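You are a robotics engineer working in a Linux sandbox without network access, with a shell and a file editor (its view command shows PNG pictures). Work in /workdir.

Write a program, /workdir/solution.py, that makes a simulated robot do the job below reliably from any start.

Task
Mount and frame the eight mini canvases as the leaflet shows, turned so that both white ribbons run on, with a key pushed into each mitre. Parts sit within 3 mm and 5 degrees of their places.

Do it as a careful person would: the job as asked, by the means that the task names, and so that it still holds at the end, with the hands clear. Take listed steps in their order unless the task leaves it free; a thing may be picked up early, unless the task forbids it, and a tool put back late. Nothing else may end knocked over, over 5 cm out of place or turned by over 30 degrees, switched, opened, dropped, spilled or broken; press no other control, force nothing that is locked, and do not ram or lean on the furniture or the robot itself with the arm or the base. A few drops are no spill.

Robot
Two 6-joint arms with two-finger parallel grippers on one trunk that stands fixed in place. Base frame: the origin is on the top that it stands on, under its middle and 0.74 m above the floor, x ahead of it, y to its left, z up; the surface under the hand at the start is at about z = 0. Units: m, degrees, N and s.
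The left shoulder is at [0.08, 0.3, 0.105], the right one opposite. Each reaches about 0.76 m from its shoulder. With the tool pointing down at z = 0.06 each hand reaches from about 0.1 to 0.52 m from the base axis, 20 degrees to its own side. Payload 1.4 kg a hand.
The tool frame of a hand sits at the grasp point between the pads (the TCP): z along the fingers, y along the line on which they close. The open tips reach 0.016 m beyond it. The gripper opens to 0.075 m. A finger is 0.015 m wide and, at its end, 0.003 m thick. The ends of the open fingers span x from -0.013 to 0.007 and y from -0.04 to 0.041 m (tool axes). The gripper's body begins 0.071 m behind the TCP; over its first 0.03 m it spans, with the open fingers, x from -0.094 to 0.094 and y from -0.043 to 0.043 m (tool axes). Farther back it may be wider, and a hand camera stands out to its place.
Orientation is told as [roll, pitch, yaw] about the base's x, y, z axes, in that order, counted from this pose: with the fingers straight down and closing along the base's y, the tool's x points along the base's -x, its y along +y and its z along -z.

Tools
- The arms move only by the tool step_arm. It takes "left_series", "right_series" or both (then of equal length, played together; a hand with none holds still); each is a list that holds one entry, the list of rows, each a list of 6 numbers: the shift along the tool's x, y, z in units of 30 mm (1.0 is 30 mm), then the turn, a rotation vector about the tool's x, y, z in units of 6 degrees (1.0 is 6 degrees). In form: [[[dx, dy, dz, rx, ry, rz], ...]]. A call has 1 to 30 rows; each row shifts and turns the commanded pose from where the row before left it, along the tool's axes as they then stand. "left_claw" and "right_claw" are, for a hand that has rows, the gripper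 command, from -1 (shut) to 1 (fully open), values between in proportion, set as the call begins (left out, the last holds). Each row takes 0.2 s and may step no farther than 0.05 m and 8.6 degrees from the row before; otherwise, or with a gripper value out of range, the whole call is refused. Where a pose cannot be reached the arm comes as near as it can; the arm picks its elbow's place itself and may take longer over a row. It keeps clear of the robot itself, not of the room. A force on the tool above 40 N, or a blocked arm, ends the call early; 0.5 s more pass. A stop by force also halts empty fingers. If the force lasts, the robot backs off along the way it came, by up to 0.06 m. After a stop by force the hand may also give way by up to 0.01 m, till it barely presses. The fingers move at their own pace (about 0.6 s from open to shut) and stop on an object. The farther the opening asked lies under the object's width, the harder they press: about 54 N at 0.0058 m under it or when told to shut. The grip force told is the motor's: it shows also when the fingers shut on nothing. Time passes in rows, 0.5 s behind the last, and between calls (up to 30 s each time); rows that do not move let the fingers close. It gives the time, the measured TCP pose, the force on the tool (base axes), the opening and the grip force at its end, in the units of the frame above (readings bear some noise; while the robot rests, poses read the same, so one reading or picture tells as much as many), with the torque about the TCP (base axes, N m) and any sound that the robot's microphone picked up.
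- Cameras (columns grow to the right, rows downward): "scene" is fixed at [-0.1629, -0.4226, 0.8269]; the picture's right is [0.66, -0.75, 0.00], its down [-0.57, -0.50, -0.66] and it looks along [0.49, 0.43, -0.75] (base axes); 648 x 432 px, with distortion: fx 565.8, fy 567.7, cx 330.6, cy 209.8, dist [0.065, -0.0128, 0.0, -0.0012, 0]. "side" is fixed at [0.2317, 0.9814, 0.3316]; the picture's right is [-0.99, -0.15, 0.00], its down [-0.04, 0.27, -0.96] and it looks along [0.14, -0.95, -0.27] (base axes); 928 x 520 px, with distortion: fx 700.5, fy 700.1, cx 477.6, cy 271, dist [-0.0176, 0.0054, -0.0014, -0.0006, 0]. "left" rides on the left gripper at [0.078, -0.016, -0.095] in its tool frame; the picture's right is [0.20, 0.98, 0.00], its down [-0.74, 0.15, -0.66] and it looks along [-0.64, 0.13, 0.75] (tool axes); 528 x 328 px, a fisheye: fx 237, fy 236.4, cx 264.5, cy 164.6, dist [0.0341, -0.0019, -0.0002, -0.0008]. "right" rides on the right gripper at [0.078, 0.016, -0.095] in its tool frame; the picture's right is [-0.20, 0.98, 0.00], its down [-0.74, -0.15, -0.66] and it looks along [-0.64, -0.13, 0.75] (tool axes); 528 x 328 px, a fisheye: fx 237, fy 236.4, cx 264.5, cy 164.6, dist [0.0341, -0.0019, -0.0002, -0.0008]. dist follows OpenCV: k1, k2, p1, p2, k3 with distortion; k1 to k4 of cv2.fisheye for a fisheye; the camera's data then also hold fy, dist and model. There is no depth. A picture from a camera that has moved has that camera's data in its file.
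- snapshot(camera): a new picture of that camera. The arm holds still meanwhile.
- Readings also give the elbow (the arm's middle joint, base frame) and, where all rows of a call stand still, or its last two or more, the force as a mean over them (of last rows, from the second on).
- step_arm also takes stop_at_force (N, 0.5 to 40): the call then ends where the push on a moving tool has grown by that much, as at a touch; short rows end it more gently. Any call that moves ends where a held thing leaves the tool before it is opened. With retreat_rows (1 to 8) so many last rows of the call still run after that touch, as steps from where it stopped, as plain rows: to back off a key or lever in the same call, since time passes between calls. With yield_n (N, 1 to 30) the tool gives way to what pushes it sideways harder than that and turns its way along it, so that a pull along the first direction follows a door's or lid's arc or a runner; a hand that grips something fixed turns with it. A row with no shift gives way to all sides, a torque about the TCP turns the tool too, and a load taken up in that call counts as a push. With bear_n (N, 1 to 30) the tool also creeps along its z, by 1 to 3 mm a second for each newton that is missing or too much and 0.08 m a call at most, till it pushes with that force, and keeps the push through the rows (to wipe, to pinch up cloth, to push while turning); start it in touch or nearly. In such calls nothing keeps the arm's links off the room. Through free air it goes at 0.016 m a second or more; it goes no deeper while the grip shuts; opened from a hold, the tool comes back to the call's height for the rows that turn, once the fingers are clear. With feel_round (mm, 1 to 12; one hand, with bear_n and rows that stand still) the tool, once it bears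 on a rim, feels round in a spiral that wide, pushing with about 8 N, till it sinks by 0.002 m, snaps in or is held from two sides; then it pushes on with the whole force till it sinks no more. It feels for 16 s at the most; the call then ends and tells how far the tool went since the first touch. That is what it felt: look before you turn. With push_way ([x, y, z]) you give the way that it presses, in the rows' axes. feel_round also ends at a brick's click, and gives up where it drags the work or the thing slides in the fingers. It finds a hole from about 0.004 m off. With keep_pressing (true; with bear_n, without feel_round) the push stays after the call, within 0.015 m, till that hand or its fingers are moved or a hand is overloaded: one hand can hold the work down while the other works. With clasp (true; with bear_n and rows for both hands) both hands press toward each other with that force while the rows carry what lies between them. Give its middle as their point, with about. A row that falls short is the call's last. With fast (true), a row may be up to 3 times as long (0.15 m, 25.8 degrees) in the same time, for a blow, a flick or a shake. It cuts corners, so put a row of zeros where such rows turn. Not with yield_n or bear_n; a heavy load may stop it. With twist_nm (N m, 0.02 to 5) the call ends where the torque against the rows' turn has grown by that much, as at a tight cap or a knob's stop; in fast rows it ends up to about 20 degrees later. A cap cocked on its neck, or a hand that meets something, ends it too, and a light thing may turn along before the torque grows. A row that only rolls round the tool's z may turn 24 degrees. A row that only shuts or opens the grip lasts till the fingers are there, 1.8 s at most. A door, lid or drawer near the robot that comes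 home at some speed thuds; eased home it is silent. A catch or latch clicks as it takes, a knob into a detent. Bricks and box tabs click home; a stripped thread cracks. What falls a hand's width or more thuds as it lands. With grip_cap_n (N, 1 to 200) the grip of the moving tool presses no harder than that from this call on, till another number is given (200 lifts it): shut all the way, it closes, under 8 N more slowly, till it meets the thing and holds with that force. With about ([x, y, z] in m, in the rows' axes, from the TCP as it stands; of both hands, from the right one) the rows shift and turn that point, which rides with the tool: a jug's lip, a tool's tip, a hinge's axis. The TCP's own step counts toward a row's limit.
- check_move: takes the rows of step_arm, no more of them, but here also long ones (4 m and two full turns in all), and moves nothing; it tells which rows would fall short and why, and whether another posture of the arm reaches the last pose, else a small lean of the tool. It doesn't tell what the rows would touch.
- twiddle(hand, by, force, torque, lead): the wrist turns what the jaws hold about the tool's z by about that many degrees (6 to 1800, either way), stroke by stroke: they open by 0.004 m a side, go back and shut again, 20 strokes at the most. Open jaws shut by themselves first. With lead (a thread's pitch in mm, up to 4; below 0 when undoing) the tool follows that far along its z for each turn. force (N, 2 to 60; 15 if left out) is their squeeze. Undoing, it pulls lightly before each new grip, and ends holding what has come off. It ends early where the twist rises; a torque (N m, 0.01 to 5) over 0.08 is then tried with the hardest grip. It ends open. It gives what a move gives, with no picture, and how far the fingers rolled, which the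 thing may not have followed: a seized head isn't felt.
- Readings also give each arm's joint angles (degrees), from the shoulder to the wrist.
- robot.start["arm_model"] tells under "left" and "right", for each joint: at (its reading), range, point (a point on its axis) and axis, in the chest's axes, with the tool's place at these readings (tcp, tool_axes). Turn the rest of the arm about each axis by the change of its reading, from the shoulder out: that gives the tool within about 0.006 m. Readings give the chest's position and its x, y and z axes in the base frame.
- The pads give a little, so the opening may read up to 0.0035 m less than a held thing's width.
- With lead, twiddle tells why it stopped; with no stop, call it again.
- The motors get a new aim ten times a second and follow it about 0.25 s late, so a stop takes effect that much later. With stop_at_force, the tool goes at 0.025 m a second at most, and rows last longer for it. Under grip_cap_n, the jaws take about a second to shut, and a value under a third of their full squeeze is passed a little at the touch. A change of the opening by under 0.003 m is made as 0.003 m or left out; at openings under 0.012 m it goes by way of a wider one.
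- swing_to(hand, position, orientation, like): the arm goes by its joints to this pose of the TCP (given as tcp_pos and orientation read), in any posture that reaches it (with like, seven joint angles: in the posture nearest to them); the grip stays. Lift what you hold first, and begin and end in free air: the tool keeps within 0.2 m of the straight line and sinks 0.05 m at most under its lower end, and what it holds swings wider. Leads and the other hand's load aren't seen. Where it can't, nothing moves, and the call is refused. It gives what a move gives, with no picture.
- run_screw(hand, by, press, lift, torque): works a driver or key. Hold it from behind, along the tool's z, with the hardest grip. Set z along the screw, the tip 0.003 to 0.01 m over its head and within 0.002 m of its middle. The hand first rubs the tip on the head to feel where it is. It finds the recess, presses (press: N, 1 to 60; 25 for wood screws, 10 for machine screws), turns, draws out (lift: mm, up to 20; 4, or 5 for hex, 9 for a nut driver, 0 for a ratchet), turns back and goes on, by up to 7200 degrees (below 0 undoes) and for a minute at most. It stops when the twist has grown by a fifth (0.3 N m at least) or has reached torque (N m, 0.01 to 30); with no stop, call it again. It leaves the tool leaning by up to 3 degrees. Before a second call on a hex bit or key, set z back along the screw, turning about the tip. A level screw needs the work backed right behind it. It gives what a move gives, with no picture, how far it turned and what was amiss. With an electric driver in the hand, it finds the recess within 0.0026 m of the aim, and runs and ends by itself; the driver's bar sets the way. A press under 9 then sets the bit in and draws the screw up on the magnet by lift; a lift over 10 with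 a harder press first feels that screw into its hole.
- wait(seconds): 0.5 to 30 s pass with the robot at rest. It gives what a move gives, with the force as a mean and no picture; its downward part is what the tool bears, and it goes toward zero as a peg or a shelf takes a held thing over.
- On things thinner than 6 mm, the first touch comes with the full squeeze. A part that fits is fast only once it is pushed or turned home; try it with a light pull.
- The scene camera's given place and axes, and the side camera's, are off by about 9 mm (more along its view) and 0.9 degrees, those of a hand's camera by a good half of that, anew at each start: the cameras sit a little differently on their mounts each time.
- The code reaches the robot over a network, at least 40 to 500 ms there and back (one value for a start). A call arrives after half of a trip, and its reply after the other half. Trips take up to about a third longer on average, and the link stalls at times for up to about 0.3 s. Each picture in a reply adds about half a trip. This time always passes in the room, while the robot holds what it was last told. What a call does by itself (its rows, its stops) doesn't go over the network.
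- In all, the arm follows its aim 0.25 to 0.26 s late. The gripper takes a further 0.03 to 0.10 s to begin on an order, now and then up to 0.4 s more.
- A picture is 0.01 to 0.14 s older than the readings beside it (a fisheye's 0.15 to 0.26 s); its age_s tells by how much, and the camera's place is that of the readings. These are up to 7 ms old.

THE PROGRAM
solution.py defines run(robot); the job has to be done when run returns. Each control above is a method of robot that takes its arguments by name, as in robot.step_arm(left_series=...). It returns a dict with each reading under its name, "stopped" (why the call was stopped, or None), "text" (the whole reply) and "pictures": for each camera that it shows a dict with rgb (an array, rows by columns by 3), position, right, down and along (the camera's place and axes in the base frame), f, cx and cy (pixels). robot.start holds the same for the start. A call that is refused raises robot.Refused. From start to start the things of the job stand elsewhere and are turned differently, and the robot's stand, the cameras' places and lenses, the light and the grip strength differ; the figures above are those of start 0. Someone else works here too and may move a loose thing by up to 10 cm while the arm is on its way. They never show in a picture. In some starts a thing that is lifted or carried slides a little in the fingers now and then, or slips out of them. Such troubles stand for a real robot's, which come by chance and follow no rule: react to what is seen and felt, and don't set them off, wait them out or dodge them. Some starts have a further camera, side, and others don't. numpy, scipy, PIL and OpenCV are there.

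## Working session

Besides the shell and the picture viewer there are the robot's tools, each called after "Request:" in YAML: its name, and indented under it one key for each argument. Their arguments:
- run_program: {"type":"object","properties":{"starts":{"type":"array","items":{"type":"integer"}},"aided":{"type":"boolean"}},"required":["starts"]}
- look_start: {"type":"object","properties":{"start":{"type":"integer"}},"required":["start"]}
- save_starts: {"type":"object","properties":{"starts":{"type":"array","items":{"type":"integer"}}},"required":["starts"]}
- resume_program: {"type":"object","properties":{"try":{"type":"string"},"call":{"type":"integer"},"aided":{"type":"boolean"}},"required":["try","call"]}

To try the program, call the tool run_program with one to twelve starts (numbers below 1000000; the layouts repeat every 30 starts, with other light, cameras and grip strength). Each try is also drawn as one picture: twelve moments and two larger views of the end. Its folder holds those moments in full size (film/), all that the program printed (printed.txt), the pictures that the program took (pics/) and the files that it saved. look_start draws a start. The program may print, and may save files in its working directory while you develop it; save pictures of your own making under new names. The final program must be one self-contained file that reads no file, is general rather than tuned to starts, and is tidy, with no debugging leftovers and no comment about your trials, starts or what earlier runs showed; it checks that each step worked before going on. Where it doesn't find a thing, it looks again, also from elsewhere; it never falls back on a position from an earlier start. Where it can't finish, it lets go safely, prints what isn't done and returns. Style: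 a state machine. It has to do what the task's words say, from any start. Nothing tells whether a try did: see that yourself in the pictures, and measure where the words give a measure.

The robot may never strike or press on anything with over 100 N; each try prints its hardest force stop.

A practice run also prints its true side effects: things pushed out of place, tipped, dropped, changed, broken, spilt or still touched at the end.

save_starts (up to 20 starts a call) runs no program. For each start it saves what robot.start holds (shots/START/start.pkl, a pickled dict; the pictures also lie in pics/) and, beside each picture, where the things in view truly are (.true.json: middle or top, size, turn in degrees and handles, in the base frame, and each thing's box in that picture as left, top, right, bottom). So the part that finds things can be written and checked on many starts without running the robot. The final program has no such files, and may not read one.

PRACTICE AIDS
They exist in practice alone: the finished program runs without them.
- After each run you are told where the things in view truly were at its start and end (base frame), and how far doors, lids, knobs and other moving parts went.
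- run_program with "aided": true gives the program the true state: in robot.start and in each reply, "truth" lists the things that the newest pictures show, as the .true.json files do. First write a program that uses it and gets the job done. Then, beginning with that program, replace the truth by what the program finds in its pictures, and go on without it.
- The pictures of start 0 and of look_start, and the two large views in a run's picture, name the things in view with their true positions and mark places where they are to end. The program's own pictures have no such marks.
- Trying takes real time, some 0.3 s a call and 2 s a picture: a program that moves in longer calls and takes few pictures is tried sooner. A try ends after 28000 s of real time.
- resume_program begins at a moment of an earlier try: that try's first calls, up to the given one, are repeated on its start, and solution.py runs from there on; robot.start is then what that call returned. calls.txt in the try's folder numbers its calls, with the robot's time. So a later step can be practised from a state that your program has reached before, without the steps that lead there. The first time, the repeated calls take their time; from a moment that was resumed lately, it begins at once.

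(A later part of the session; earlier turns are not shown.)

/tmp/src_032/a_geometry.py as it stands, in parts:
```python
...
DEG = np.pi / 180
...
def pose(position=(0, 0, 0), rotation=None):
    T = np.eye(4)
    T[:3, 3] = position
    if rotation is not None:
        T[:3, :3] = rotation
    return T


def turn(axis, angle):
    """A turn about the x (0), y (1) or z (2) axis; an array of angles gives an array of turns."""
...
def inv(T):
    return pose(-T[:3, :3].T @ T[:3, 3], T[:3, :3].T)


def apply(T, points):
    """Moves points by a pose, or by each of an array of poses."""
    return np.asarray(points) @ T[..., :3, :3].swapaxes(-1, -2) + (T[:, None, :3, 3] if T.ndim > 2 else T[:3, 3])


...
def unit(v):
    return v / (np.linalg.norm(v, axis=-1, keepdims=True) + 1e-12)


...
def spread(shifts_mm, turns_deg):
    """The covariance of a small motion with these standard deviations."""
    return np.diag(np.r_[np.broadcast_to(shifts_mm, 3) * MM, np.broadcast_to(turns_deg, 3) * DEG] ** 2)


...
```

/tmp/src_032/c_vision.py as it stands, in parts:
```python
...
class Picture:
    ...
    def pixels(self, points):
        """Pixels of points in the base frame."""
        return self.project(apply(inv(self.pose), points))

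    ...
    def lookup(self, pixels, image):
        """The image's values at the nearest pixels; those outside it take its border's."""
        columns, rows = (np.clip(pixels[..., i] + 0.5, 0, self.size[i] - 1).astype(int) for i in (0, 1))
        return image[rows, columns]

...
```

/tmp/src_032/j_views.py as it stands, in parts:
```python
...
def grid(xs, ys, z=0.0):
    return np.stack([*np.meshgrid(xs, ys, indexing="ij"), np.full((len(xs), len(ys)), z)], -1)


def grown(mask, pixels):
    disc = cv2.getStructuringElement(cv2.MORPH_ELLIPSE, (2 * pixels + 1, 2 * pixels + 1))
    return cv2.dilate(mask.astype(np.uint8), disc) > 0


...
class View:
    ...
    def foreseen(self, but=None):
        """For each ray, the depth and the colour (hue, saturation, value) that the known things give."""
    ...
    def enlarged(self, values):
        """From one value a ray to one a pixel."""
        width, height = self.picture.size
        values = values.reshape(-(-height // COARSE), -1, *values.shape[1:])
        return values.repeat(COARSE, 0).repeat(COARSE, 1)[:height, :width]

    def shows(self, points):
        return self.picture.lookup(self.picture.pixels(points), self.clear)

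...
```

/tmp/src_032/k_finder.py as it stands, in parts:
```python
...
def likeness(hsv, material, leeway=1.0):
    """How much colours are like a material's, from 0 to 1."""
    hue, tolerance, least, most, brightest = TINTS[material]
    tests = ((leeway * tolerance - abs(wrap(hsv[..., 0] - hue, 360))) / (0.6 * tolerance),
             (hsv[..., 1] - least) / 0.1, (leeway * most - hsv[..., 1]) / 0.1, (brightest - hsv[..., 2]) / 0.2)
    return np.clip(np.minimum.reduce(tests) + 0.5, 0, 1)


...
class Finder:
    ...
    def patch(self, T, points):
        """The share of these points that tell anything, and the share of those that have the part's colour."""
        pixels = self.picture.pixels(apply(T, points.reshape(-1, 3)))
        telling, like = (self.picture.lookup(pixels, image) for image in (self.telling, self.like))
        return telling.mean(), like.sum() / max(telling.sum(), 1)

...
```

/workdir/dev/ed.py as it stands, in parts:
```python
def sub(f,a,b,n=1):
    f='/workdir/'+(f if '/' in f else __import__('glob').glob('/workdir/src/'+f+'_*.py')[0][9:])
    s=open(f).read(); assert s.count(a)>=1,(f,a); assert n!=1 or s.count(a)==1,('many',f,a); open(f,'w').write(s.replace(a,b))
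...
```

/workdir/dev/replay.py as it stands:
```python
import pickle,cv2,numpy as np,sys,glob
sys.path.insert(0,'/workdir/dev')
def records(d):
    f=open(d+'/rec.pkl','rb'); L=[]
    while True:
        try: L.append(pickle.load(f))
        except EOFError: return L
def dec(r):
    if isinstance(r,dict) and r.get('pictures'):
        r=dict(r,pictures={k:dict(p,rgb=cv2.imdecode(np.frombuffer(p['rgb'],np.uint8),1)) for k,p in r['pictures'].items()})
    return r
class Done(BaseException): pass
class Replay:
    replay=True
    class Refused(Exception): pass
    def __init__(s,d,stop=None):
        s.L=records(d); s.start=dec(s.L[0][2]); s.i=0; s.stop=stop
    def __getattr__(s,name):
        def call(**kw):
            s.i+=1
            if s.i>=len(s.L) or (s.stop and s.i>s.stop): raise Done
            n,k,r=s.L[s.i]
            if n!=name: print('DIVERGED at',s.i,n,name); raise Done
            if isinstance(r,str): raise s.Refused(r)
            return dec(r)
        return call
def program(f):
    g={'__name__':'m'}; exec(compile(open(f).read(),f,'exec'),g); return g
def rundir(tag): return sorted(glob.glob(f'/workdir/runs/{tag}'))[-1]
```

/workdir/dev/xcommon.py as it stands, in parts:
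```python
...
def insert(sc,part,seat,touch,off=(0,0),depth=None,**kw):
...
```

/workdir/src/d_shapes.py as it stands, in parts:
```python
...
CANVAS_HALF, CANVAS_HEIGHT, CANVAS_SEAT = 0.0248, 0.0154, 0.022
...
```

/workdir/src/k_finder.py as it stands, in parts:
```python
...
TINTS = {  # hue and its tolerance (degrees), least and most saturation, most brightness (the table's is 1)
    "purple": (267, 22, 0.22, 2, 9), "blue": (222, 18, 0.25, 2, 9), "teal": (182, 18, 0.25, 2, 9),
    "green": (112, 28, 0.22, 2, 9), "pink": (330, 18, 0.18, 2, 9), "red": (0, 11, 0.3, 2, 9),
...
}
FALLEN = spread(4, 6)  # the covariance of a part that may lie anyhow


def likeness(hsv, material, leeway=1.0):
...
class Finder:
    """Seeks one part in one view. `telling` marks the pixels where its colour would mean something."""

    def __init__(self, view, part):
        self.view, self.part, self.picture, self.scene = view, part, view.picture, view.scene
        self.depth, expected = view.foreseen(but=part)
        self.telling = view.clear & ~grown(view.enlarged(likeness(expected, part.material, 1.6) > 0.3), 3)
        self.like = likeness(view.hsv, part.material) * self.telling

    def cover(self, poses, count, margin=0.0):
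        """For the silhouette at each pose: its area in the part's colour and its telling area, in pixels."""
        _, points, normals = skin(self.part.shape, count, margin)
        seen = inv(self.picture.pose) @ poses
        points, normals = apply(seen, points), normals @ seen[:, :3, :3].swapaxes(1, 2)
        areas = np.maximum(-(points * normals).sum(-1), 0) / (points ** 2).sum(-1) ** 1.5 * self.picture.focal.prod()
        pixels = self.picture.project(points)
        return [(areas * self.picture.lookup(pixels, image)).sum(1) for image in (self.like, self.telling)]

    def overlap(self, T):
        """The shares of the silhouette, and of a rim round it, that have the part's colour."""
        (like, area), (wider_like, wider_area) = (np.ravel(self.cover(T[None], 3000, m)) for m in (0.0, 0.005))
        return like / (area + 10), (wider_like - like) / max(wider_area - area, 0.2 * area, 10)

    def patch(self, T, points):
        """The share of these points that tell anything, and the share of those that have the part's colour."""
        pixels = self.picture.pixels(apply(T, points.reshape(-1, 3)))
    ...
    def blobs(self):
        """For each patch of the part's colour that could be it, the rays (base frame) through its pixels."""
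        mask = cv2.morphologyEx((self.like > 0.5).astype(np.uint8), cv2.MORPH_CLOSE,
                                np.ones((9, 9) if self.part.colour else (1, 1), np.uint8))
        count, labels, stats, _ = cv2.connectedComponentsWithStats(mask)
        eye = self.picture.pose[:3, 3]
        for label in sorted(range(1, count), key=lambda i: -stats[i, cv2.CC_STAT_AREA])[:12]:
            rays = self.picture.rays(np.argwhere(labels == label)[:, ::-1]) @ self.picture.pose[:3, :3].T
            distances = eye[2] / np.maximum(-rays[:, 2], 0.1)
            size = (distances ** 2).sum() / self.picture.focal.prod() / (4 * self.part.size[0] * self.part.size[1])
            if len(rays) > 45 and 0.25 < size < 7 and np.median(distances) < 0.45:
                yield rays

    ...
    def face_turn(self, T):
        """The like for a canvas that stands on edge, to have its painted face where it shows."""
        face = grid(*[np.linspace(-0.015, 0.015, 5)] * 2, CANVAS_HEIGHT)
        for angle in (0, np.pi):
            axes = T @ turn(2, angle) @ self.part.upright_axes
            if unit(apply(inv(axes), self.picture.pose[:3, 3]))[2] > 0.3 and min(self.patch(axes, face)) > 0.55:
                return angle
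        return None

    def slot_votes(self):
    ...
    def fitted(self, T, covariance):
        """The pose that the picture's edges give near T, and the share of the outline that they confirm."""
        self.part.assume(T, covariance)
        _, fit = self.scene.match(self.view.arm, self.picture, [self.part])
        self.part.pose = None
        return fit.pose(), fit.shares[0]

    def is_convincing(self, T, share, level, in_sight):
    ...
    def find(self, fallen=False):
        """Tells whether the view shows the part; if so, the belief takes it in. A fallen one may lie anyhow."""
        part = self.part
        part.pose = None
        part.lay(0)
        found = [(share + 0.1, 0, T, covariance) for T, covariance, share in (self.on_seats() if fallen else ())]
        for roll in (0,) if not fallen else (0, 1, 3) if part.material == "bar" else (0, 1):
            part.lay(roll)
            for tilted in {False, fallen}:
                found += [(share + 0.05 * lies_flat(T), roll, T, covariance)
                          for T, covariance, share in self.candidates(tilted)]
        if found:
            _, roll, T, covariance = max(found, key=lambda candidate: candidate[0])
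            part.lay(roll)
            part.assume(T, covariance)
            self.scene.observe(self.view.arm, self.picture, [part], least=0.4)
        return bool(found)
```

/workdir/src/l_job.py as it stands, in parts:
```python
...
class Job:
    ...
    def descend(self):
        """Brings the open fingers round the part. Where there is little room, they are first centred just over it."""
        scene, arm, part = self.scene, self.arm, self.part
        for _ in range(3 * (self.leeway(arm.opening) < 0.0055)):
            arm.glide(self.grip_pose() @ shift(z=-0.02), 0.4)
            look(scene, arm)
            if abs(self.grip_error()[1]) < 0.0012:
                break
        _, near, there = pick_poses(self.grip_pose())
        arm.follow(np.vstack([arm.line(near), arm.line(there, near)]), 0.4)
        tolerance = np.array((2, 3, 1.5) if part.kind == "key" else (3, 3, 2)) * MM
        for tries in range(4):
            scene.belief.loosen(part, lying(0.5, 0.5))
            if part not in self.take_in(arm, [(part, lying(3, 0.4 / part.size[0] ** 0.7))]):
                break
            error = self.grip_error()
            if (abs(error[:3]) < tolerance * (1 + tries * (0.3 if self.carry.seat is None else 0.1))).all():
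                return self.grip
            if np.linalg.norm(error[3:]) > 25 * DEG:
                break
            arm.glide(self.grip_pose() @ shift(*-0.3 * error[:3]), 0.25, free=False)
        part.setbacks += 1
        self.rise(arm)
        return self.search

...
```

```bash
cd /workdir; cat src/c_vision.py | sed -n 1,200p; cat dev/shots.py; grep -n "LOST\|!!" runs/033_start243/out.txt | head -30
```

```text
# --------------------------------------------------------------------------------------
# Pictures, and fitting solid models to their edges
# --------------------------------------------------------------------------------------

MATERIALS = {  # rough colours of upward and of upright faces
    "table": ((125, 130, 130), (125, 130, 130)),
    "finger": ((42, 42, 40), (42, 42, 40)),
    "board": ((58, 58, 56), (25, 25, 25)),
    "pale": ((222, 195, 140), (145, 118, 75)),
    "dowel": ((95, 70, 55), (45, 30, 22)),
    "bar": ((185, 140, 80), (105, 75, 38)),
    "hole": ((70, 48, 22), (70, 48, 22)),
    "shade": ((35, 25, 14), (35, 25, 14)),
    "key": ((85, 65, 55), (40, 31, 27)),
    "purple": ((105, 55, 160), (62, 30, 98)),
    "blue": ((40, 90, 195), (20, 48, 115)),
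    "teal": ((30, 135, 145), (14, 78, 85)),
    "green": ((65, 155, 60), (36, 90, 32)),
    "pink": ((215, 110, 165), (135, 65, 100)),
    "red": ((185, 42, 42), (110, 22, 24)),
    "orange": ((225, 120, 45), (135, 68, 22)),
    "yellow": ((215, 195, 28), (130, 115, 14)),
}
GLARE = 0.8  # how far blur carries the bright side over an edge (pixels at full contrast)
CHROMA = 1.0  # the extra weight of hue over brightness when edges are compared


class Picture:
    """One picture with its lens. `pose` is where the camera is taken to be."""

    def __init__(self, data):
        self.rgb = np.asarray(data["rgb"], np.float32)
        axes = np.array([data["right"], data["down"], data["along"]], float).T
        self.pose = pose(data["position"], orthonormal(axes))
        self.focal = np.array([data["f"], data.get("fy", data["f"])], float)
        self.centre = np.array([data["cx"], data["cy"]], float)
        self.dist = np.array(data.get("dist", np.zeros(5)), float)
        self.fisheye = data.get("model") == "fisheye"
        self.size = np.array(self.rgb.shape[1::-1])
        self.slopes = {}

    def project(self, points):
        """Pixels of points in the camera's axes."""
        x, y, z, k = points[..., 0], points[..., 1], points[..., 2], self.dist
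        if self.fisheye:
            r = np.hypot(x, y) + 1e-12
            t = np.arctan2(r, z)
            s = np.minimum(t * t, 2.5)
            m = t * (1 + s * (k[0] + s * (k[1] + s * (k[2] + s * k[3])))) / r
            return np.stack([x * m, y * m], -1) * self.focal + self.centre
        z = np.maximum(z, 1e-6)
        x, y = np.clip(x / z, -1.8, 1.8), np.clip(y / z, -1.8, 1.8)
        s = x * x + y * y
        m = 1 + np.minimum(s, 2) * (k[0] + np.minimum(s, 2) * (k[1] + s * k[4]))
        u = x * m + 2 * k[2] * x * y + k[3] * (s + 2 * x * x)
        v = y * m + 2 * k[3] * x * y + k[2] * (s + 2 * y * y)
        return np.stack([u, v], -1) * self.focal + self.centre

    def rays(self, pixels):
        """Unit rays, in the camera's axes, through pixels."""
        n, k = (np.asarray(pixels, float) - self.centre) / self.focal, self.dist
        if self.fisheye:
            t = r = np.linalg.norm(n, axis=-1, keepdims=True) + 1e-12
            for _ in range(4):
                s = np.minimum(t * t, 2.5)
                t = r / (1 + s * (k[0] + s * (k[1] + s * (k[2] + s * k[3]))))
            return np.concatenate([n * np.sin(t) / r, np.cos(t)], -1)
        rays = np.concatenate([n, np.ones_like(n[..., :1])], -1)
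        for _ in range(6):
            rays[..., :2] -= (self.project(rays) - self.centre) / self.focal - n
        return unit(rays)

    def pixels(self, points):
        """Pixels of points in the base frame."""
        return self.project(apply(inv(self.pose), points))

    def inside(self, pixels, margin=3):
        ok = ((pixels >= margin) & (pixels <= self.size - 1 - margin)).all(-1)
        if self.fisheye:
            ok &= np.linalg.norm(pixels - self.centre, axis=-1) < self.size[0] / 2 - 6 - margin
        return ok

    def sample(self, pixels, image=None):
        """Colours at an array (rows, columns, 2) of pixels."""
        pixels = pixels.astype(np.float32)
        return cv2.remap(self.rgb if image is None else image, pixels[..., 0], pixels[..., 1],
                         cv2.INTER_LINEAR, borderMode=cv2.BORDER_REPLICATE)

    def lookup(self, pixels, image):
        """The image's values at the nearest pixels; those outside it take its border's."""
        columns, rows = (np.clip(pixels[..., i] + 0.5, 0, self.size[i] - 1).astype(int) for i in (0, 1))
        return image[rows, columns]

    def lattice(self, step):
        """The middles of squares of step by step pixels."""
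        return np.stack(np.meshgrid(*(np.arange(0, n, step) + (step - 1) / 2 for n in self.size)), -1)

    def slope(self, blur):
        """The colours' gradients along columns and rows."""
        if blur not in self.slopes:
            soft = cv2.GaussianBlur(self.rgb, (0, 0), blur)
            self.slopes[blur] = [cv2.Sobel(soft, -1, a, 1 - a, ksize=1) * (1.25 * blur) for a in (1, 0)]
        return self.slopes[blur]


class Convex:
    """A convex solid of one material."""

    def __init__(self, corners, material):
        corners = np.array(corners, float)
        self.corners, self.material = corners, material
        planes = np.unique(ConvexHull(corners).equations.round(7), axis=0)
        self.normals, self.offsets = planes[:, :3], planes[:, 3]
        self.middle = (corners.min(0) + corners.max(0)) / 2
        self.radius = np.linalg.norm(corners - self.middle, axis=1).max()
        self.top, self.side = np.array(MATERIALS[material], np.float32)

    def hit(self, origin, rays):
        """Which rays meet the solid, how far away, and the normals there."""
        rate = rays @ self.normals.T
        depth = -(self.normals @ origin + self.offsets) / np.where(rate == 0, 1e-12, rate)
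        entering = np.where(rate < 0, depth, -np.inf)
        enter, leave = entering.max(1), np.where(rate < 0, np.inf, depth).min(1)
        met = (enter < leave) & (enter > 0)
        return met, enter[met], self.normals[entering[met].argmax(1)]


class Shape:
    """Convex solids, and points with directions along the edges that pictures can show.

    `landmarks` are those of the points without which a match would be ambiguous.
    """

    def __init__(self):
        self.solids = []
        self.bounds = np.zeros((0, 4))
        self.points = np.zeros((0, 3))
        self.tangents = np.zeros((0, 3))
        self.landmarks = []

    def solid(self, corners, material):
        solid = Convex(corners, material)
        self.solids.append(solid)
        self.bounds = np.vstack([self.bounds, np.r_[solid.middle, solid.radius]])

    def edge(self, a, b, spacing):
        a, b = np.array(a, float), np.array(b, float)
        n = max(1, int(round(np.linalg.norm(b - a) / spacing)))
        self.points = np.vstack([self.points, a + np.outer((np.arange(n) + 1) / (n + 1), b - a)])
        self.tangents = np.vstack([self.tangents, np.tile(unit(b - a), (n, 1))])

    def ring(self, outline, z, spacing):
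        for a, b in zip(outline, np.roll(outline, -1, 0)):
            self.edge((*a, z), (*b, z), spacing)

    def uprights(self, outline, bottom, top, spacing):
        for corner in outline:
            self.edge((*corner, bottom), (*corner, top), spacing)

    def prism(self, outline, bottom, top, material, spacing=None):
        """An upright convex prism; with a spacing, its edges are looked for."""
        self.solid([(*c, z) for c in outline for z in (bottom, top)], material)
        if spacing:
            self.ring(outline, bottom, spacing)
            self.ring(outline, top, spacing)
            self.uprights(outline, bottom, top, spacing)

    def moved(self, T):
        shape = Shape()
        for solid in self.solids:
            shape.solid(apply(T, solid.corners), solid.material)
        shape.points, shape.tangents = apply(T, self.points), self.tangents @ T[:3, :3].T
        shape.landmarks = self.landmarks
        return shape


@functools.cache
def skin(shape, count, margin=0.0):
    """The corners of a shape's hull, and points spread over it, each with its normal times its area."""
    corners = np.vstack([solid.corners for solid in shape.solids])
    corners = corners[ConvexHull(corners).vertices]
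    corners = corners + margin * np.sign(corners - (corners.min(0) + corners.max(0)) / 2)
    hull = ConvexHull(corners)
    faces = corners[hull.simplices]
    areas = np.linalg.norm(np.cross(faces[:, 1] - faces[:, 0], faces[:, 2] - faces[:, 0]), axis=1) / 2
    chosen = np.searchsorted(np.cumsum(areas), (np.arange(count) + 0.5) / count * areas.sum())
    u, v = (np.outer(np.arange(count), (0.7548777, 0.5698403)) % 1).T
    shares = np.stack([1 - np.sqrt(u), np.sqrt(u) * (1 - v), np.sqrt(u) * v], 1)
    return corners, np.einsum("nk,nkc->nc", shares, faces[chosen]), hull.equations[chosen, :3] * areas.sum() / count


def rectangle(half_x, half_y, x=0.0, y=0.0):
    return np.array([(1, 1), (-1, 1), (-1, -1), (1, -1)]) * (half_x, half_y) + (x, y)


def circle(radius, x=0.0, y=0.0, corners=12):
    a = np.arange(corners) * 2 * np.pi / corners
    return np.stack([x + radius * np.cos(a), y + radius * np.sin(a)], 1)


"""shots.py rundir ncols scale x0,y0,x1,y1 call..."""
from replay import *
from vis import *
L=records(rundir(sys.argv[1])); crop=[int(v) for v in sys.argv[4].split(',')]; ims=[]
for c in map(int,sys.argv[5:]):
    while L[c][0]!='snapshot': c+=1
    p=list(dec(L[c][2])['pictures'].values())[0]
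    ims.append(draw(p['rgb'],[],float(sys.argv[3]),crop,text=str(c)))
tile(ims,int(sys.argv[2]),'/workdir/v/a.png')
75:[133 234s]    LOST purple canvas False
77:[135 239s]    LOST purple canvas False
79:[137 243s]    LOST purple canvas False
81:[139 246s] !! descend Interrupted the arm fell short or lost its load
106:[198 339s]    LOST purple canvas False
123:[234 392s] !! bring Interrupted stopped in row 7 (left hand): the held thing left the tool; the commanded pose is now the measured one
124:[236 394s]    LOST blue canvas True
127:[240 402s]    LOST key False
151:[288 527s]    LOST purple canvas False
167:[325 641s]    LOST purple canvas False
180:[354 723s]    LOST purple canvas False
193:[381 796s]    LOST purple canvas False
205:[407 867s]    LOST purple canvas False
217:[435 945s]    LOST purple canvas False
230:[463 1021s]    LOST purple canvas False
243:[493 1110s]    LOST purple canvas False
```

```bash
cd /workdir/dev; sed -n 60,175p ../runs/033_start243/out.txt | cut -c1-200; python shots.py 033_start243 2 1.6 0,0,528,328 238 240 242 244
```

```text
[96 177s] press -> release [-0.19 -0.49  0.05 -0.01 -0.03 -0.06] m0 n0 [ 4.5 -0.5  2.5] 
[99 180s] release -> choose [-0.25 -0.55  0.25 -0.14  0.02 -0.02] m0 n0 [-0.1  0.1 -2.2] 
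[99 180s] choose -> approach yellow canvas (0.344 -0.186 -0.000 y168 t0) right cost 0.16 pitch 10 seat (0.294 0.077 0.022 y-90 t0) sb0 
[103 188s] approach -> descend [  1.51  -0.27 -48.38   0.01   0.11   0.38] 
[105 191s] descend -> grip [-1.29  1.86 -0.15 -0.06  0.17 -0.57] 
[106 193s] grip -> lift 0.0491 
[108 195s] lift -> bring  
[110 200s] bring -> aim yellow canvas (0.296 0.073 0.062 y-91 t1) right cost 0.04 pitch 10 seat (0.294 0.077 0.022 y-90 t0) sb0 
[121 211s] aim -> ease_in [ 0.39  0.29  5.34 -0.62 -0.27  0.81] m0 n3 [-0.5 -2.1  0.2] 
[121 211s] ease_in -> press [ 0.39  0.29  5.34 -0.62 -0.27  0.81] m0 n0 [-0.5 -2.1  0.2] 
[123 213s]    push [ 0.  0. -3.] [ 0.15  0.46 -0.17 -0.01  0.13  0.06] [-0.5 -0.1  3.9]
[123 213s] press -> release [ 0.15  0.46 -0.17 -0.01  0.13  0.06] m0 n0 [-0.5 -0.1  3.9] 
[126 217s] release -> choose [ 0.23  0.59 -0.11  0.57  0.26  0.12] m0 n0 [ 0.2 -0.9 -2.4] 
[126 217s] choose -> approach purple canvas (0.350 -0.077 -0.000 y116 t0) left cost 0.40 pitch 10 seat (0.359 0.272 0.022 y-90 t0) sb0 
[131 232s] approach -> descend [  0.96   1.82 -51.47   0.00  -0.14  -0.28] 
[133 234s]    LOST purple canvas False
[133 234s]    found purple canvas (0.263 -0.094 0.000 y114 t0) 
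[135 239s]    LOST purple canvas False
[135 239s]    found purple canvas (0.181 -0.126 0.001 y116 t0) 
[137 243s]    LOST purple canvas False
[137 243s]    found purple canvas (0.110 -0.164 0.000 y118 t0) 
[139 246s] !! descend Interrupted the arm fell short or lost its load
[142 250s] recover -> search  
[142 250s] choose -> approach green canvas (0.138 0.441 0.000 y-59 t0) left cost 0.80 pitch 0 seat (0.358 0.077 0.022 y-90 t0) sb0 
[145 257s] approach -> descend [  1.91  -1.47 -48.38   0.21   0.49  -0.10] 
[149 261s] descend -> grip [ 0.49 -0.07 -0.26 -0.02 -0.03  0.14] 
[150 263s] grip -> lift 0.0491 
[152 265s] lift -> bring  
[154 270s]    MOVED green canvas held [  -1.49    0.18   28.13  127.33 -127.10    0.29]
[154 270s] bring -> bring green canvas (0.357 0.075 0.056 y-90 t0) left cost 0.05 pitch 0 seat (0.358 0.077 0.022 y-90 t0) sb0 
[156 272s] bring -> aim green canvas (0.357 0.075 0.060 y-90 t0) left cost 0.08 pitch 0 seat (0.358 0.077 0.022 y-90 t0) sb0 
[171 286s] aim -> ease_in [-0.10  0.16  3.57  0.36  0.34  0.09] m0 n5 [-2.3  0.9  0. ] 
[171 286s] ease_in -> press [-0.10  0.16  3.57  0.36  0.34  0.09] m0 n0 [-2.3  0.9  0. ] 
[173 287s]    push [ 0.  0. -3.] [ 0.08  0.20 -0.50  0.38  0.06 -0.04] [ 0.6 -0.2  3.9]
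[173 287s] press -> release [ 0.08  0.20 -0.50  0.38  0.06 -0.04] m0 n0 [ 0.6 -0.2  3.9] 
[176 291s] release -> choose [ 0.17  0.01 -0.39  0.22  0.20 -0.14] m0 n0 [-1.1 -0.5 -1.9] 
[176 291s] choose -> approach teal canvas (0.493 -0.085 -0.001 y172 t0) right cost 1.08 pitch 20 STAGE (0.193 -0.114 0.003 y-163 t0) sb0 
[180 303s] approach -> descend [ -2.58  -2.58 -52.15   0.08   0.04   0.16] 
[182 305s] descend -> grip [ 2.51  1.91 -1.11  0.05  0.00 -0.43] 
[183 307s] grip -> lift 0.0491 
[185 309s] lift -> bring  
[187 316s]    MOVED teal canvas held [   2.36   -0.05   26.12 -177.02   -0.20   32.16]
[187 316s] bring -> bring teal canvas (0.193 -0.113 0.039 y-164 t1) right cost 0.89 pitch 20 STAGE (0.193 -0.114 0.003 y-163 t0) sb0 
[189 320s] bring -> set_down teal canvas (0.194 -0.113 0.043 y-163 t0) right cost 0.89 pitch 21 STAGE (0.193 -0.114 0.003 y-163 t0) sb0 
[193 326s] set_down -> choose  
[193 326s] choose -> approach teal canvas (0.192 -0.115 -0.000 y-163 t0) left cost 0.08 pitch 0 seat (0.358 0.142 0.022 y-90 t0) sb0 
[198 339s]    LOST purple canvas False
[198 339s]    found purple canvas (0.071 -0.185 -0.000 y119 t0) 
[198 339s] approach -> descend [  0.12  -0.40 -50.34   0.05   0.03  -0.32] 
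[200 342s] descend -> grip [ 0.11 -0.51  0.05 -0.00  0.14  0.29] 
[201 343s] grip -> lift 0.0493 
[203 345s] lift -> bring  
[205 349s] bring -> aim teal canvas (0.358 0.142 0.062 y-90 t0) left cost 0.01 pitch 1 seat (0.358 0.142 0.022 y-90 t0) sb0 
[212 356s] aim -> ease_in [-0.34 -0.56  5.69 -0.75  0.16  0.15] m0 n1 [-1.4  1.2  1.6] 
[212 356s] ease_in -> press [-0.34 -0.56  5.69 -0.75  0.16  0.15] m0 n0 [-1.4  1.2  1.6] 
[214 358s]    push [ 0.  0. -3.] [-0.22 -0.45 -0.05 -0.30 -0.07  0.11] [ 2.8 -2.5  4.4]
[214 358s] press -> release [-0.22 -0.45 -0.05 -0.30 -0.07  0.11] m0 n0 [ 2.8 -2.5  4.4] 
[217 362s] release -> choose [-0.44 -0.42  0.16 -0.14 -0.12  0.07] m0 n0 [-0.2 -0.4 -2.2] 
[217 362s] choose -> approach blue canvas (0.660 0.401 -0.001 y-134 t0) left cost 1.97 pitch 36 STAGE (0.138 -0.002 0.003 y123 t0) sb0 
[223 375s] approach -> descend [  0.61   1.10 -50.61   0.04   0.02  -0.35] 
[229 381s] descend -> grip [-0.47  0.78  0.84 -0.36 -0.06 -0.31] 
[230 383s] grip -> lift 0.0493 
[232 386s] lift -> bring  
[234 392s] !! bring Interrupted stopped in row 7 (left hand): the held thing left the tool; the commanded pose is now the measured one
[236 394s]    LOST blue canvas True
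[236 394s] recover -> search  
[238 399s] search -> search missing blue 
[240 402s]    LOST key False
[240 402s]    found key (0.553 0.405 0.000 y-18 t0) 
[240 402s] search -> search missing blue 
[242 406s] search -> search missing blue 
[245 414s] search -> search missing blue 
[247 422s] search -> search missing blue 
[249 425s] search -> search missing blue 
[251 428s] search -> search missing blue 
[253 434s] search -> search missing blue 
[257 446s] search -> search missing blue 
[259 452s] search -> search missing blue 
[259 452s] choose -> search  
[261 456s] search -> search missing blue 
[263 460s] search -> search missing blue 
[265 467s] search -> search missing blue 
[269 480s] search -> search missing blue 
[271 483s] search -> search missing blue 
[273 487s] search -> search missing blue 
[275 491s] search -> search missing blue 
[277 497s] search -> search missing blue 
[280 505s] search -> search missing blue 
[282 509s] search -> search missing blue 
[286 524s] search -> search missing blue 
[288 527s] search -> search missing blue 
[288 527s]    LOST purple canvas False
[288 527s] choose -> search  
[290 534s]    found purple canvas (0.070 -0.186 -0.000 y119 t0) fallen roll 0
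[290 534s] search -> search missing blue 
[293 548s] search -> search missing blue 
[295 551s] search -> search missing blue 
[297 555s] search -> search missing blue 
[299 561s] search -> search missing blue 
[302 572s] search -> search missing blue 
[305 581s] search -> search missing blue 
[307 588s] search -> search missing blue 
[309 592s] search -> search missing blue 
[311 597s] search -> search missing blue 
[313 600s] search -> search missing blue 
[315 603s] search -> search missing blue 
[315 603s] choose -> drag purple canvas (0.070 -0.186 -0.000 y119 t0) right cost 0.83 pitch 0 STAGE (0.070 -0.141 -0.000 y119 t0) sb4 (14s)
[325 641s]    LOST purple canvas False
[325 641s] drag -> search  
[327 644s] search -> search missing purp,blue 
[329 648s]    found purple canvas (0.068 -0.180 -0.000 y119 t0) fallen roll 0
[329 648s] search -> search missing blue 
[331 651s] search -> search missing blue 
[333 655s] search -> search missing blue 
[337 669s] search -> search missing blue 
[341 684s] search -> search missing blue 
```

View /workdir/v/a.png

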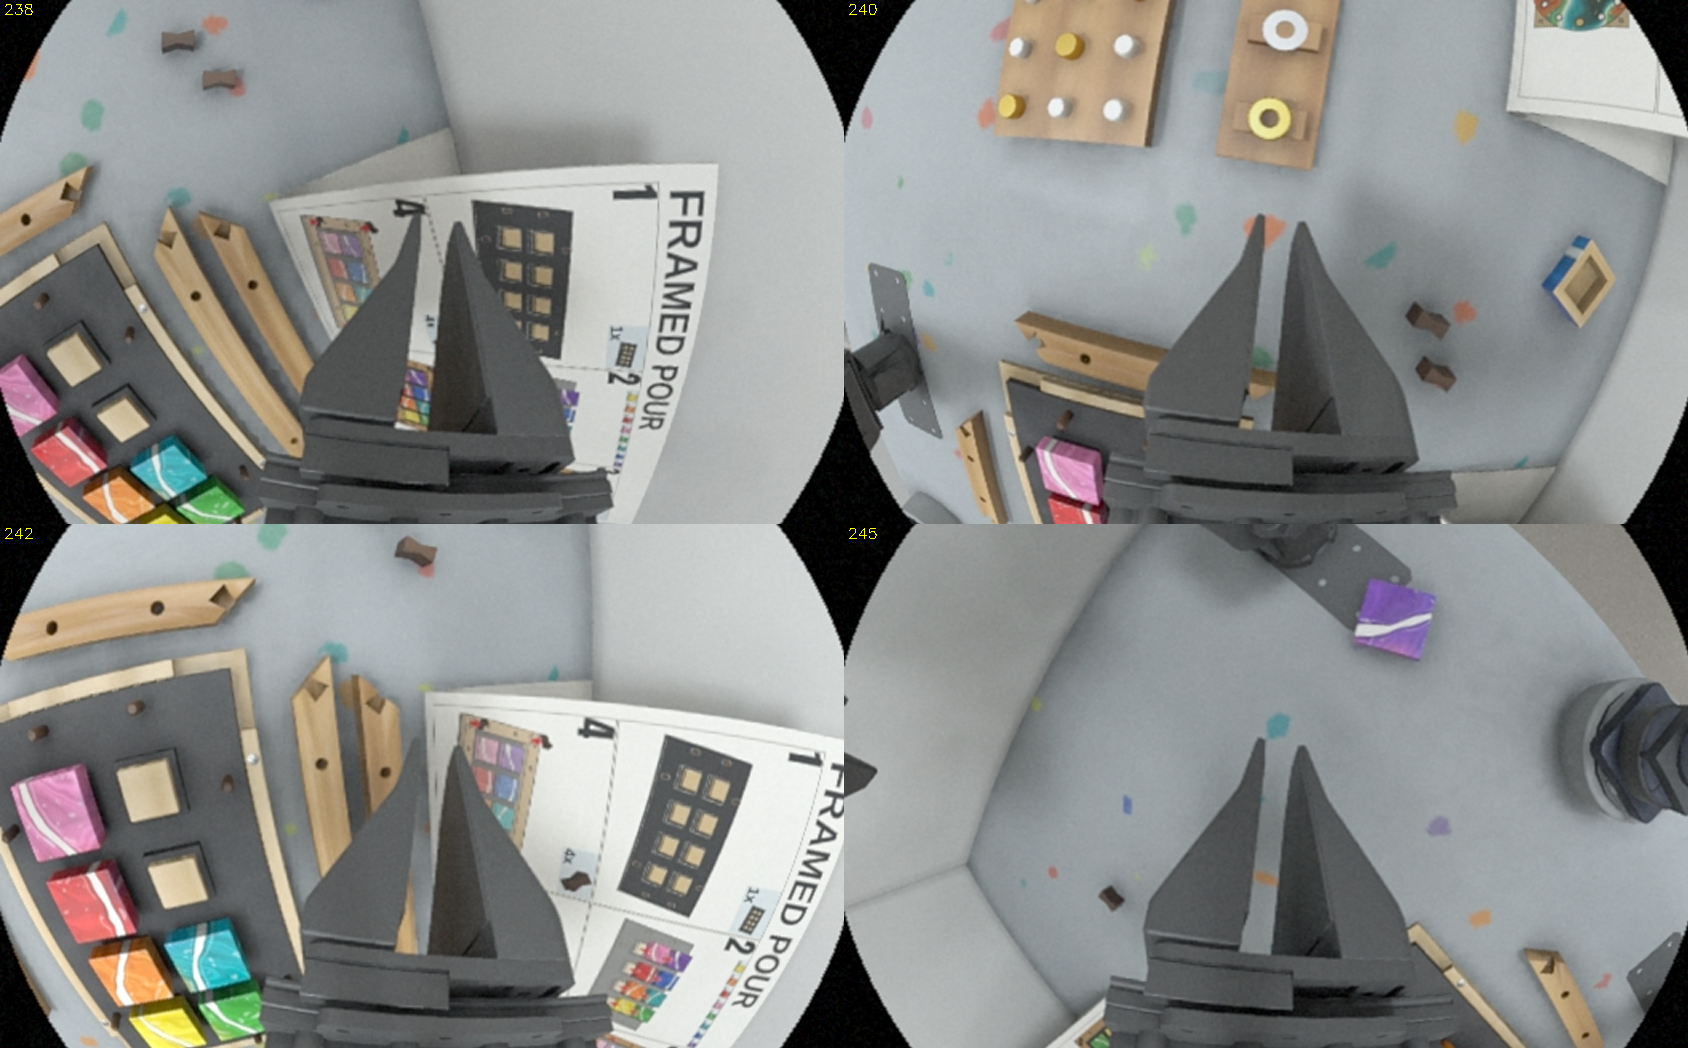

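```bash
cd /workdir; for f in runs/02[4-9]_*/out.txt runs/03[2-3]_*/out.txt; do awk -v f=$f '/approach -> descend/{d=1;next} /descend|!! /{d=0} d&&/LOST|MOVED/{print f": "$0}' $f; done | cut -c1-170; cd dev; python shots.py 033_start243 3 1.1 0,0,528,328 130 132 134 136 138 140
```

```text
runs/024_start135/out.txt: [270 493s]    LOST orange canvas False
runs/024_start135/out.txt: [272 498s]    MOVED orange canvas (0.061 0.103 -0.000 y57 t0) 
runs/024_start144/out.txt: [241 418s]    MOVED pink canvas (0.702 0.464 -0.000 y-147 t0) 
runs/025_start152/out.txt: [97 184s]    LOST yellow canvas False
runs/025_start173/out.txt: [78 190s]    LOST pink canvas False
runs/027_start196/out.txt: [50 125s]    LOST yellow canvas False
runs/027_start204/out.txt: [241 430s]    LOST pink canvas False
runs/028_start188/out.txt: [434 627s]    LOST key False
runs/032_start217/out.txt: [231 388s]    MOVED purple canvas (0.484 -0.720 0.000 y-3 t0) 
runs/032_start236/out.txt: [51 140s]    LOST yellow canvas False
runs/033_start243/out.txt: [133 234s]    LOST purple canvas False
runs/033_start243/out.txt: [135 239s]    LOST purple canvas False
runs/033_start243/out.txt: [137 243s]    LOST purple canvas False
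runs/033_start243/out.txt: [354 723s]    LOST purple canvas False
runs/033_start243/out.txt: [381 796s]    LOST purple canvas False
runs/033_start243/out.txt: [463 1021s]    LOST purple canvas False
runs/033_start243/out.txt: [493 1110s]    LOST purple canvas False
```

View /workdir/v/a.png

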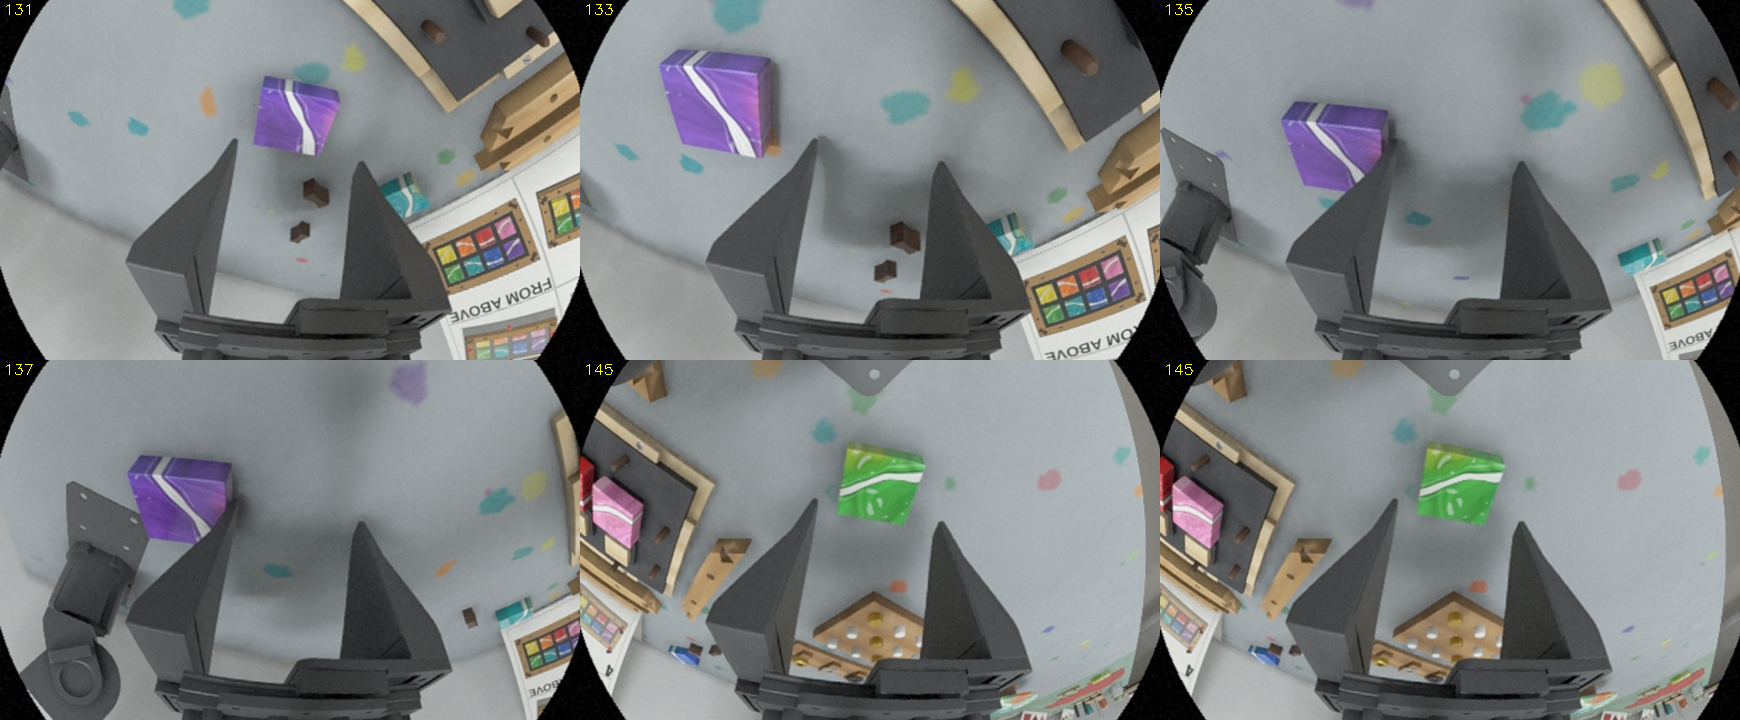

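```bash
cd /workdir/dev; cat ed.py; cat > /tmp/e1.py <<'EOF'
import sys; sys.path.insert(0,'/workdir/dev')
from ed import *
sub('l','''            if np.linalg.norm(error[3:]) > 25 * DEG:
                break
''','''            if np.linalg.norm(error[:3]) > 0.015 or np.linalg.norm(error[3:]) > 25 * DEG:
                break
''')
sub('k','''"purple": (267, 22, 0.22, 2, 9)''','''"purple": (275, 30, 0.22, 2, 9)''')
sub('k','''    """Seeks one part in one view. `telling` marks the pixels where its colour would mean something."""

    def __init__(self, view, part):
        self.view, self.part, self.picture, self.scene = view, part, view.picture, view.scene
        self.depth, expected = view.foreseen(but=part)
        self.telling = view.clear & ~grown(view.enlarged(likeness(expected, part.material, 1.6) > 0.3), 3)
        self.like = likeness(view.hsv, part.material) * self.telling
''','''    """Seeks one part in one view. `telling` marks the pixels where its colour would mean something."""

    def __init__(self, view, part):
        self.view, self.part, self.picture, self.scene = view, part, view.picture, view.scene
        self.depth, self.expected = view.foreseen(but=part)
        self.lay(part.roll)

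    def lay(self, roll):
        """Takes the part to have rolled so far. A canvas may then show its wooden back besides its own colour."""
        view, part = self.view, self.part
        part.lay(roll)
        materials = [part.material] + ["bar"] * bool(part.colour and roll)
        alike = np.max([likeness(self.expected, material, 1.6) for material in materials], 0)
        self.telling = view.clear & ~grown(view.enlarged(alike > 0.3), 3)
        likes = [likeness(view.hsv, material) * self.telling for material in materials]
        self.own, self.like = likes[0], np.max(likes, 0)
''')
sub('k','''            if len(rays) > 45 and 0.25 < size < 7 and np.median(distances) < 0.45:
''','''            if (self.own[labels == label] > 0.5).sum() > 45 and 0.25 < size < 7 and np.median(distances) < 0.45:
''')
sub('k','''        """The like for a canvas that stands on edge, to have its painted face where it shows."""
        face = grid(*[np.linspace(-0.015, 0.015, 5)] * 2, CANVAS_HEIGHT)
        for angle in (0, np.pi):
            axes = T @ turn(2, angle) @ self.part.upright_axes
            if unit(apply(inv(axes), self.picture.pose[:3, 3]))[2] > 0.3 and min(self.patch(axes, face)) > 0.55:
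                return angle
        return None
''','''        """The like for a canvas that is not upright, to have its painted face or its bare back where that shows."""
        for angle in (0, np.pi):
            axes = T @ turn(2, angle) @ self.part.upright_axes
            facing = unit(apply(inv(axes), self.picture.pose[:3, 3]))[2]
            side = grid(*[np.linspace(-0.015, 0.015, 5)] * 2, CANVAS_HEIGHT * (facing > 0))
            painted = self.picture.lookup(self.picture.pixels(apply(axes, side)), self.own).mean() > 0.3
            if abs(facing) > 0.3 and min(self.patch(axes, side)) > 0.55 and painted == (facing > 0):
                return angle
        return None
''')
sub('k','''        part.pose = None
        part.lay(0)
        found =''','''        part.pose = None
        self.lay(0)
        found =''')
sub('k','''        for roll in (0,) if not fallen else (0, 1, 3) if part.material == "bar" else (0, 1):
            part.lay(roll)
''','''        for roll in ROLLS[part.kind] if fallen else (0,):
            self.lay(roll)
''')
sub('k','''FALLEN = spread(4, 6)  # the covariance of a part that may lie anyhow
''','''FALLEN = spread(4, 6)  # the covariance of a part that may lie anyhow
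ROLLS = {"canvas": (0, 1, 2), "long bar": (0, 1, 3), "short bar": (0, 1, 3), "key": (0, 1)}  # that look different
''')
EOF
python /tmp/e1.py; cat replay.py | head -60; cat fv.py; cat rolltest.py | head -50
```

```text
def sub(f,a,b,n=1):
    f='/workdir/'+(f if '/' in f else __import__('glob').glob('/workdir/src/'+f+'_*.py')[0][9:])
    s=open(f).read(); assert s.count(a)>=1,(f,a); assert n!=1 or s.count(a)==1,('many',f,a); open(f,'w').write(s.replace(a,b))
def between(f,a,b,new):
    f='/workdir/'+(f if '/' in f else __import__('glob').glob('/workdir/src/'+f+'_*.py')[0][9:])
    s=open(f).read(); i=s.index(a); j=s.index(b,i) if b else len(s); open(f,'w').write(s[:i]+new+s[j:])
import pickle,cv2,numpy as np,sys,glob
sys.path.insert(0,'/workdir/dev')
def records(d):
    f=open(d+'/rec.pkl','rb'); L=[]
    while True:
        try: L.append(pickle.load(f))
        except EOFError: return L
def dec(r):
    if isinstance(r,dict) and r.get('pictures'):
        r=dict(r,pictures={k:dict(p,rgb=cv2.imdecode(np.frombuffer(p['rgb'],np.uint8),1)) for k,p in r['pictures'].items()})
    return r
class Done(BaseException): pass
class Replay:
    replay=True
    class Refused(Exception): pass
    def __init__(s,d,stop=None):
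        s.L=records(d); s.start=dec(s.L[0][2]); s.i=0; s.stop=stop
    def __getattr__(s,name):
        def call(**kw):
            s.i+=1
            if s.i>=len(s.L) or (s.stop and s.i>s.stop): raise Done
            n,k,r=s.L[s.i]
            if n!=name: print('DIVERGED at',s.i,n,name); raise Done
            if isinstance(r,str): raise s.Refused(r)
            return dec(r)
        return call
def program(f):
    g={'__name__':'m'}; exec(compile(open(f).read(),f,'exec'),g); return g
def rundir(tag): return sorted(glob.glob(f'/workdir/runs/{tag}'))[-1]
"""fv.py ncols scale w h tag:call[:partname]... : fit of the part in hand/at hand, cropped round it"""
from snap import *
from vis import *
g=load(); globals().update(g)
Ms={}; ims=[]; w,h=int(sys.argv[3]),int(sys.argv[4])
for a in sys.argv[5:]:
    tag,c,*nm=a.split(':'); c=int(c); M=Ms[tag]=Ms.get(tag) or Moments(g,tag)
    while c not in M.S: c+=1
    sc,arm,pic,part,st=M.at(c)
    bodies=sc.nearby(arm) if nm==['all'] else [part]
    _,fit=sc.match(arm,pic,bodies); u=pic.pixels(apply(part.place(),[(0,0,.008)]))[0]
    x0,y0=max(0,int(u[0]-w/2)),max(0,int(u[1]-h/2))
    ims.append(draw(pic.rgb,[] if nm==['raw'] else dots(fit),float(sys.argv[2]),(x0,y0,x0+w,y0+h),text=a.split('_')[1]+' %.2f'%fit.shares[bodies.index(part)]))
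tile(ims,int(sys.argv[1]),'/workdir/v/a.png')
# dev only: tips some parts over first, forgets them, and then does bars and keys only
_oc,_osd,_ocs,_olay=Job.choose,Job.set_down,Job.check_seats,Part.lay
def _lay(p,roll):
    if getattr(p,'_fake',None) is not None:
        roll,p._fake,p._tipped=p._true+roll-p._fake,None,roll!=p._fake
    _olay(p,roll)
Part.lay=_lay
def choose(j):
    sc=j.scene
    if not hasattr(j,'_script'):
        def easy(kind): return sorted([p for p in sc.parts if p.kind==kind and p.pose is not None],key=lambda p:np.linalg.norm(p.pose[:2,3]-(.3,sc.board.pose[1,3])))
        n=int(abs(sc.board.pose[1,3])*20+.5)
        j._script=[[easy('short bar')[0],1+n%2],[easy('long bar')[0],2-n%2],[easy('key')[0],1],[easy('key')[1],1]]; j._done=[]
        for p in sc.parts[:8]:
            if p.pose is None: p.assume(flat(3,3,0),lying(1,1))
            p.seat=inv(sc.board.pose)@p.pose
        j.stage='long bar'
    while j._script:
        p=j._script[0][0]
        if getattr(p,'_tipped',False): p._tipped=False; j._script[0][1]-=1; LOG('TIPPED',p.name,p.roll,_P(p.pose))
        if j._script[0][1]==0 or p.pose is None or p.setbacks>3:
            j._done.append(j._script.pop(0)[0]); p._fake=None
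            if not j._script:
                for p in j._done:
                    p.setbacks=p.detours=0; LOG('FORGET',p.name,p.roll,_P(p.pose))
                    if p.pose is not None: j.lose(p,fallen=True)
                return j.search
            continue
        if getattr(p,'_fake',None) is None:
            p._true=p.roll; p.roll=p._fake=2 if p.roll==0 else 4-p.roll
        j.part=p; j.carry=j.plan(p)
        if np.isfinite(j.carry.cost): return j.approach
        p.setbacks=9
    return _oc(j)
Job.choose=choose
Job.check_seats=lambda j,arm,parts:_ocs(j,arm,[p for p in parts if p.kind!='canvas'])|{p for p in parts if p.kind=='canvas'}
```

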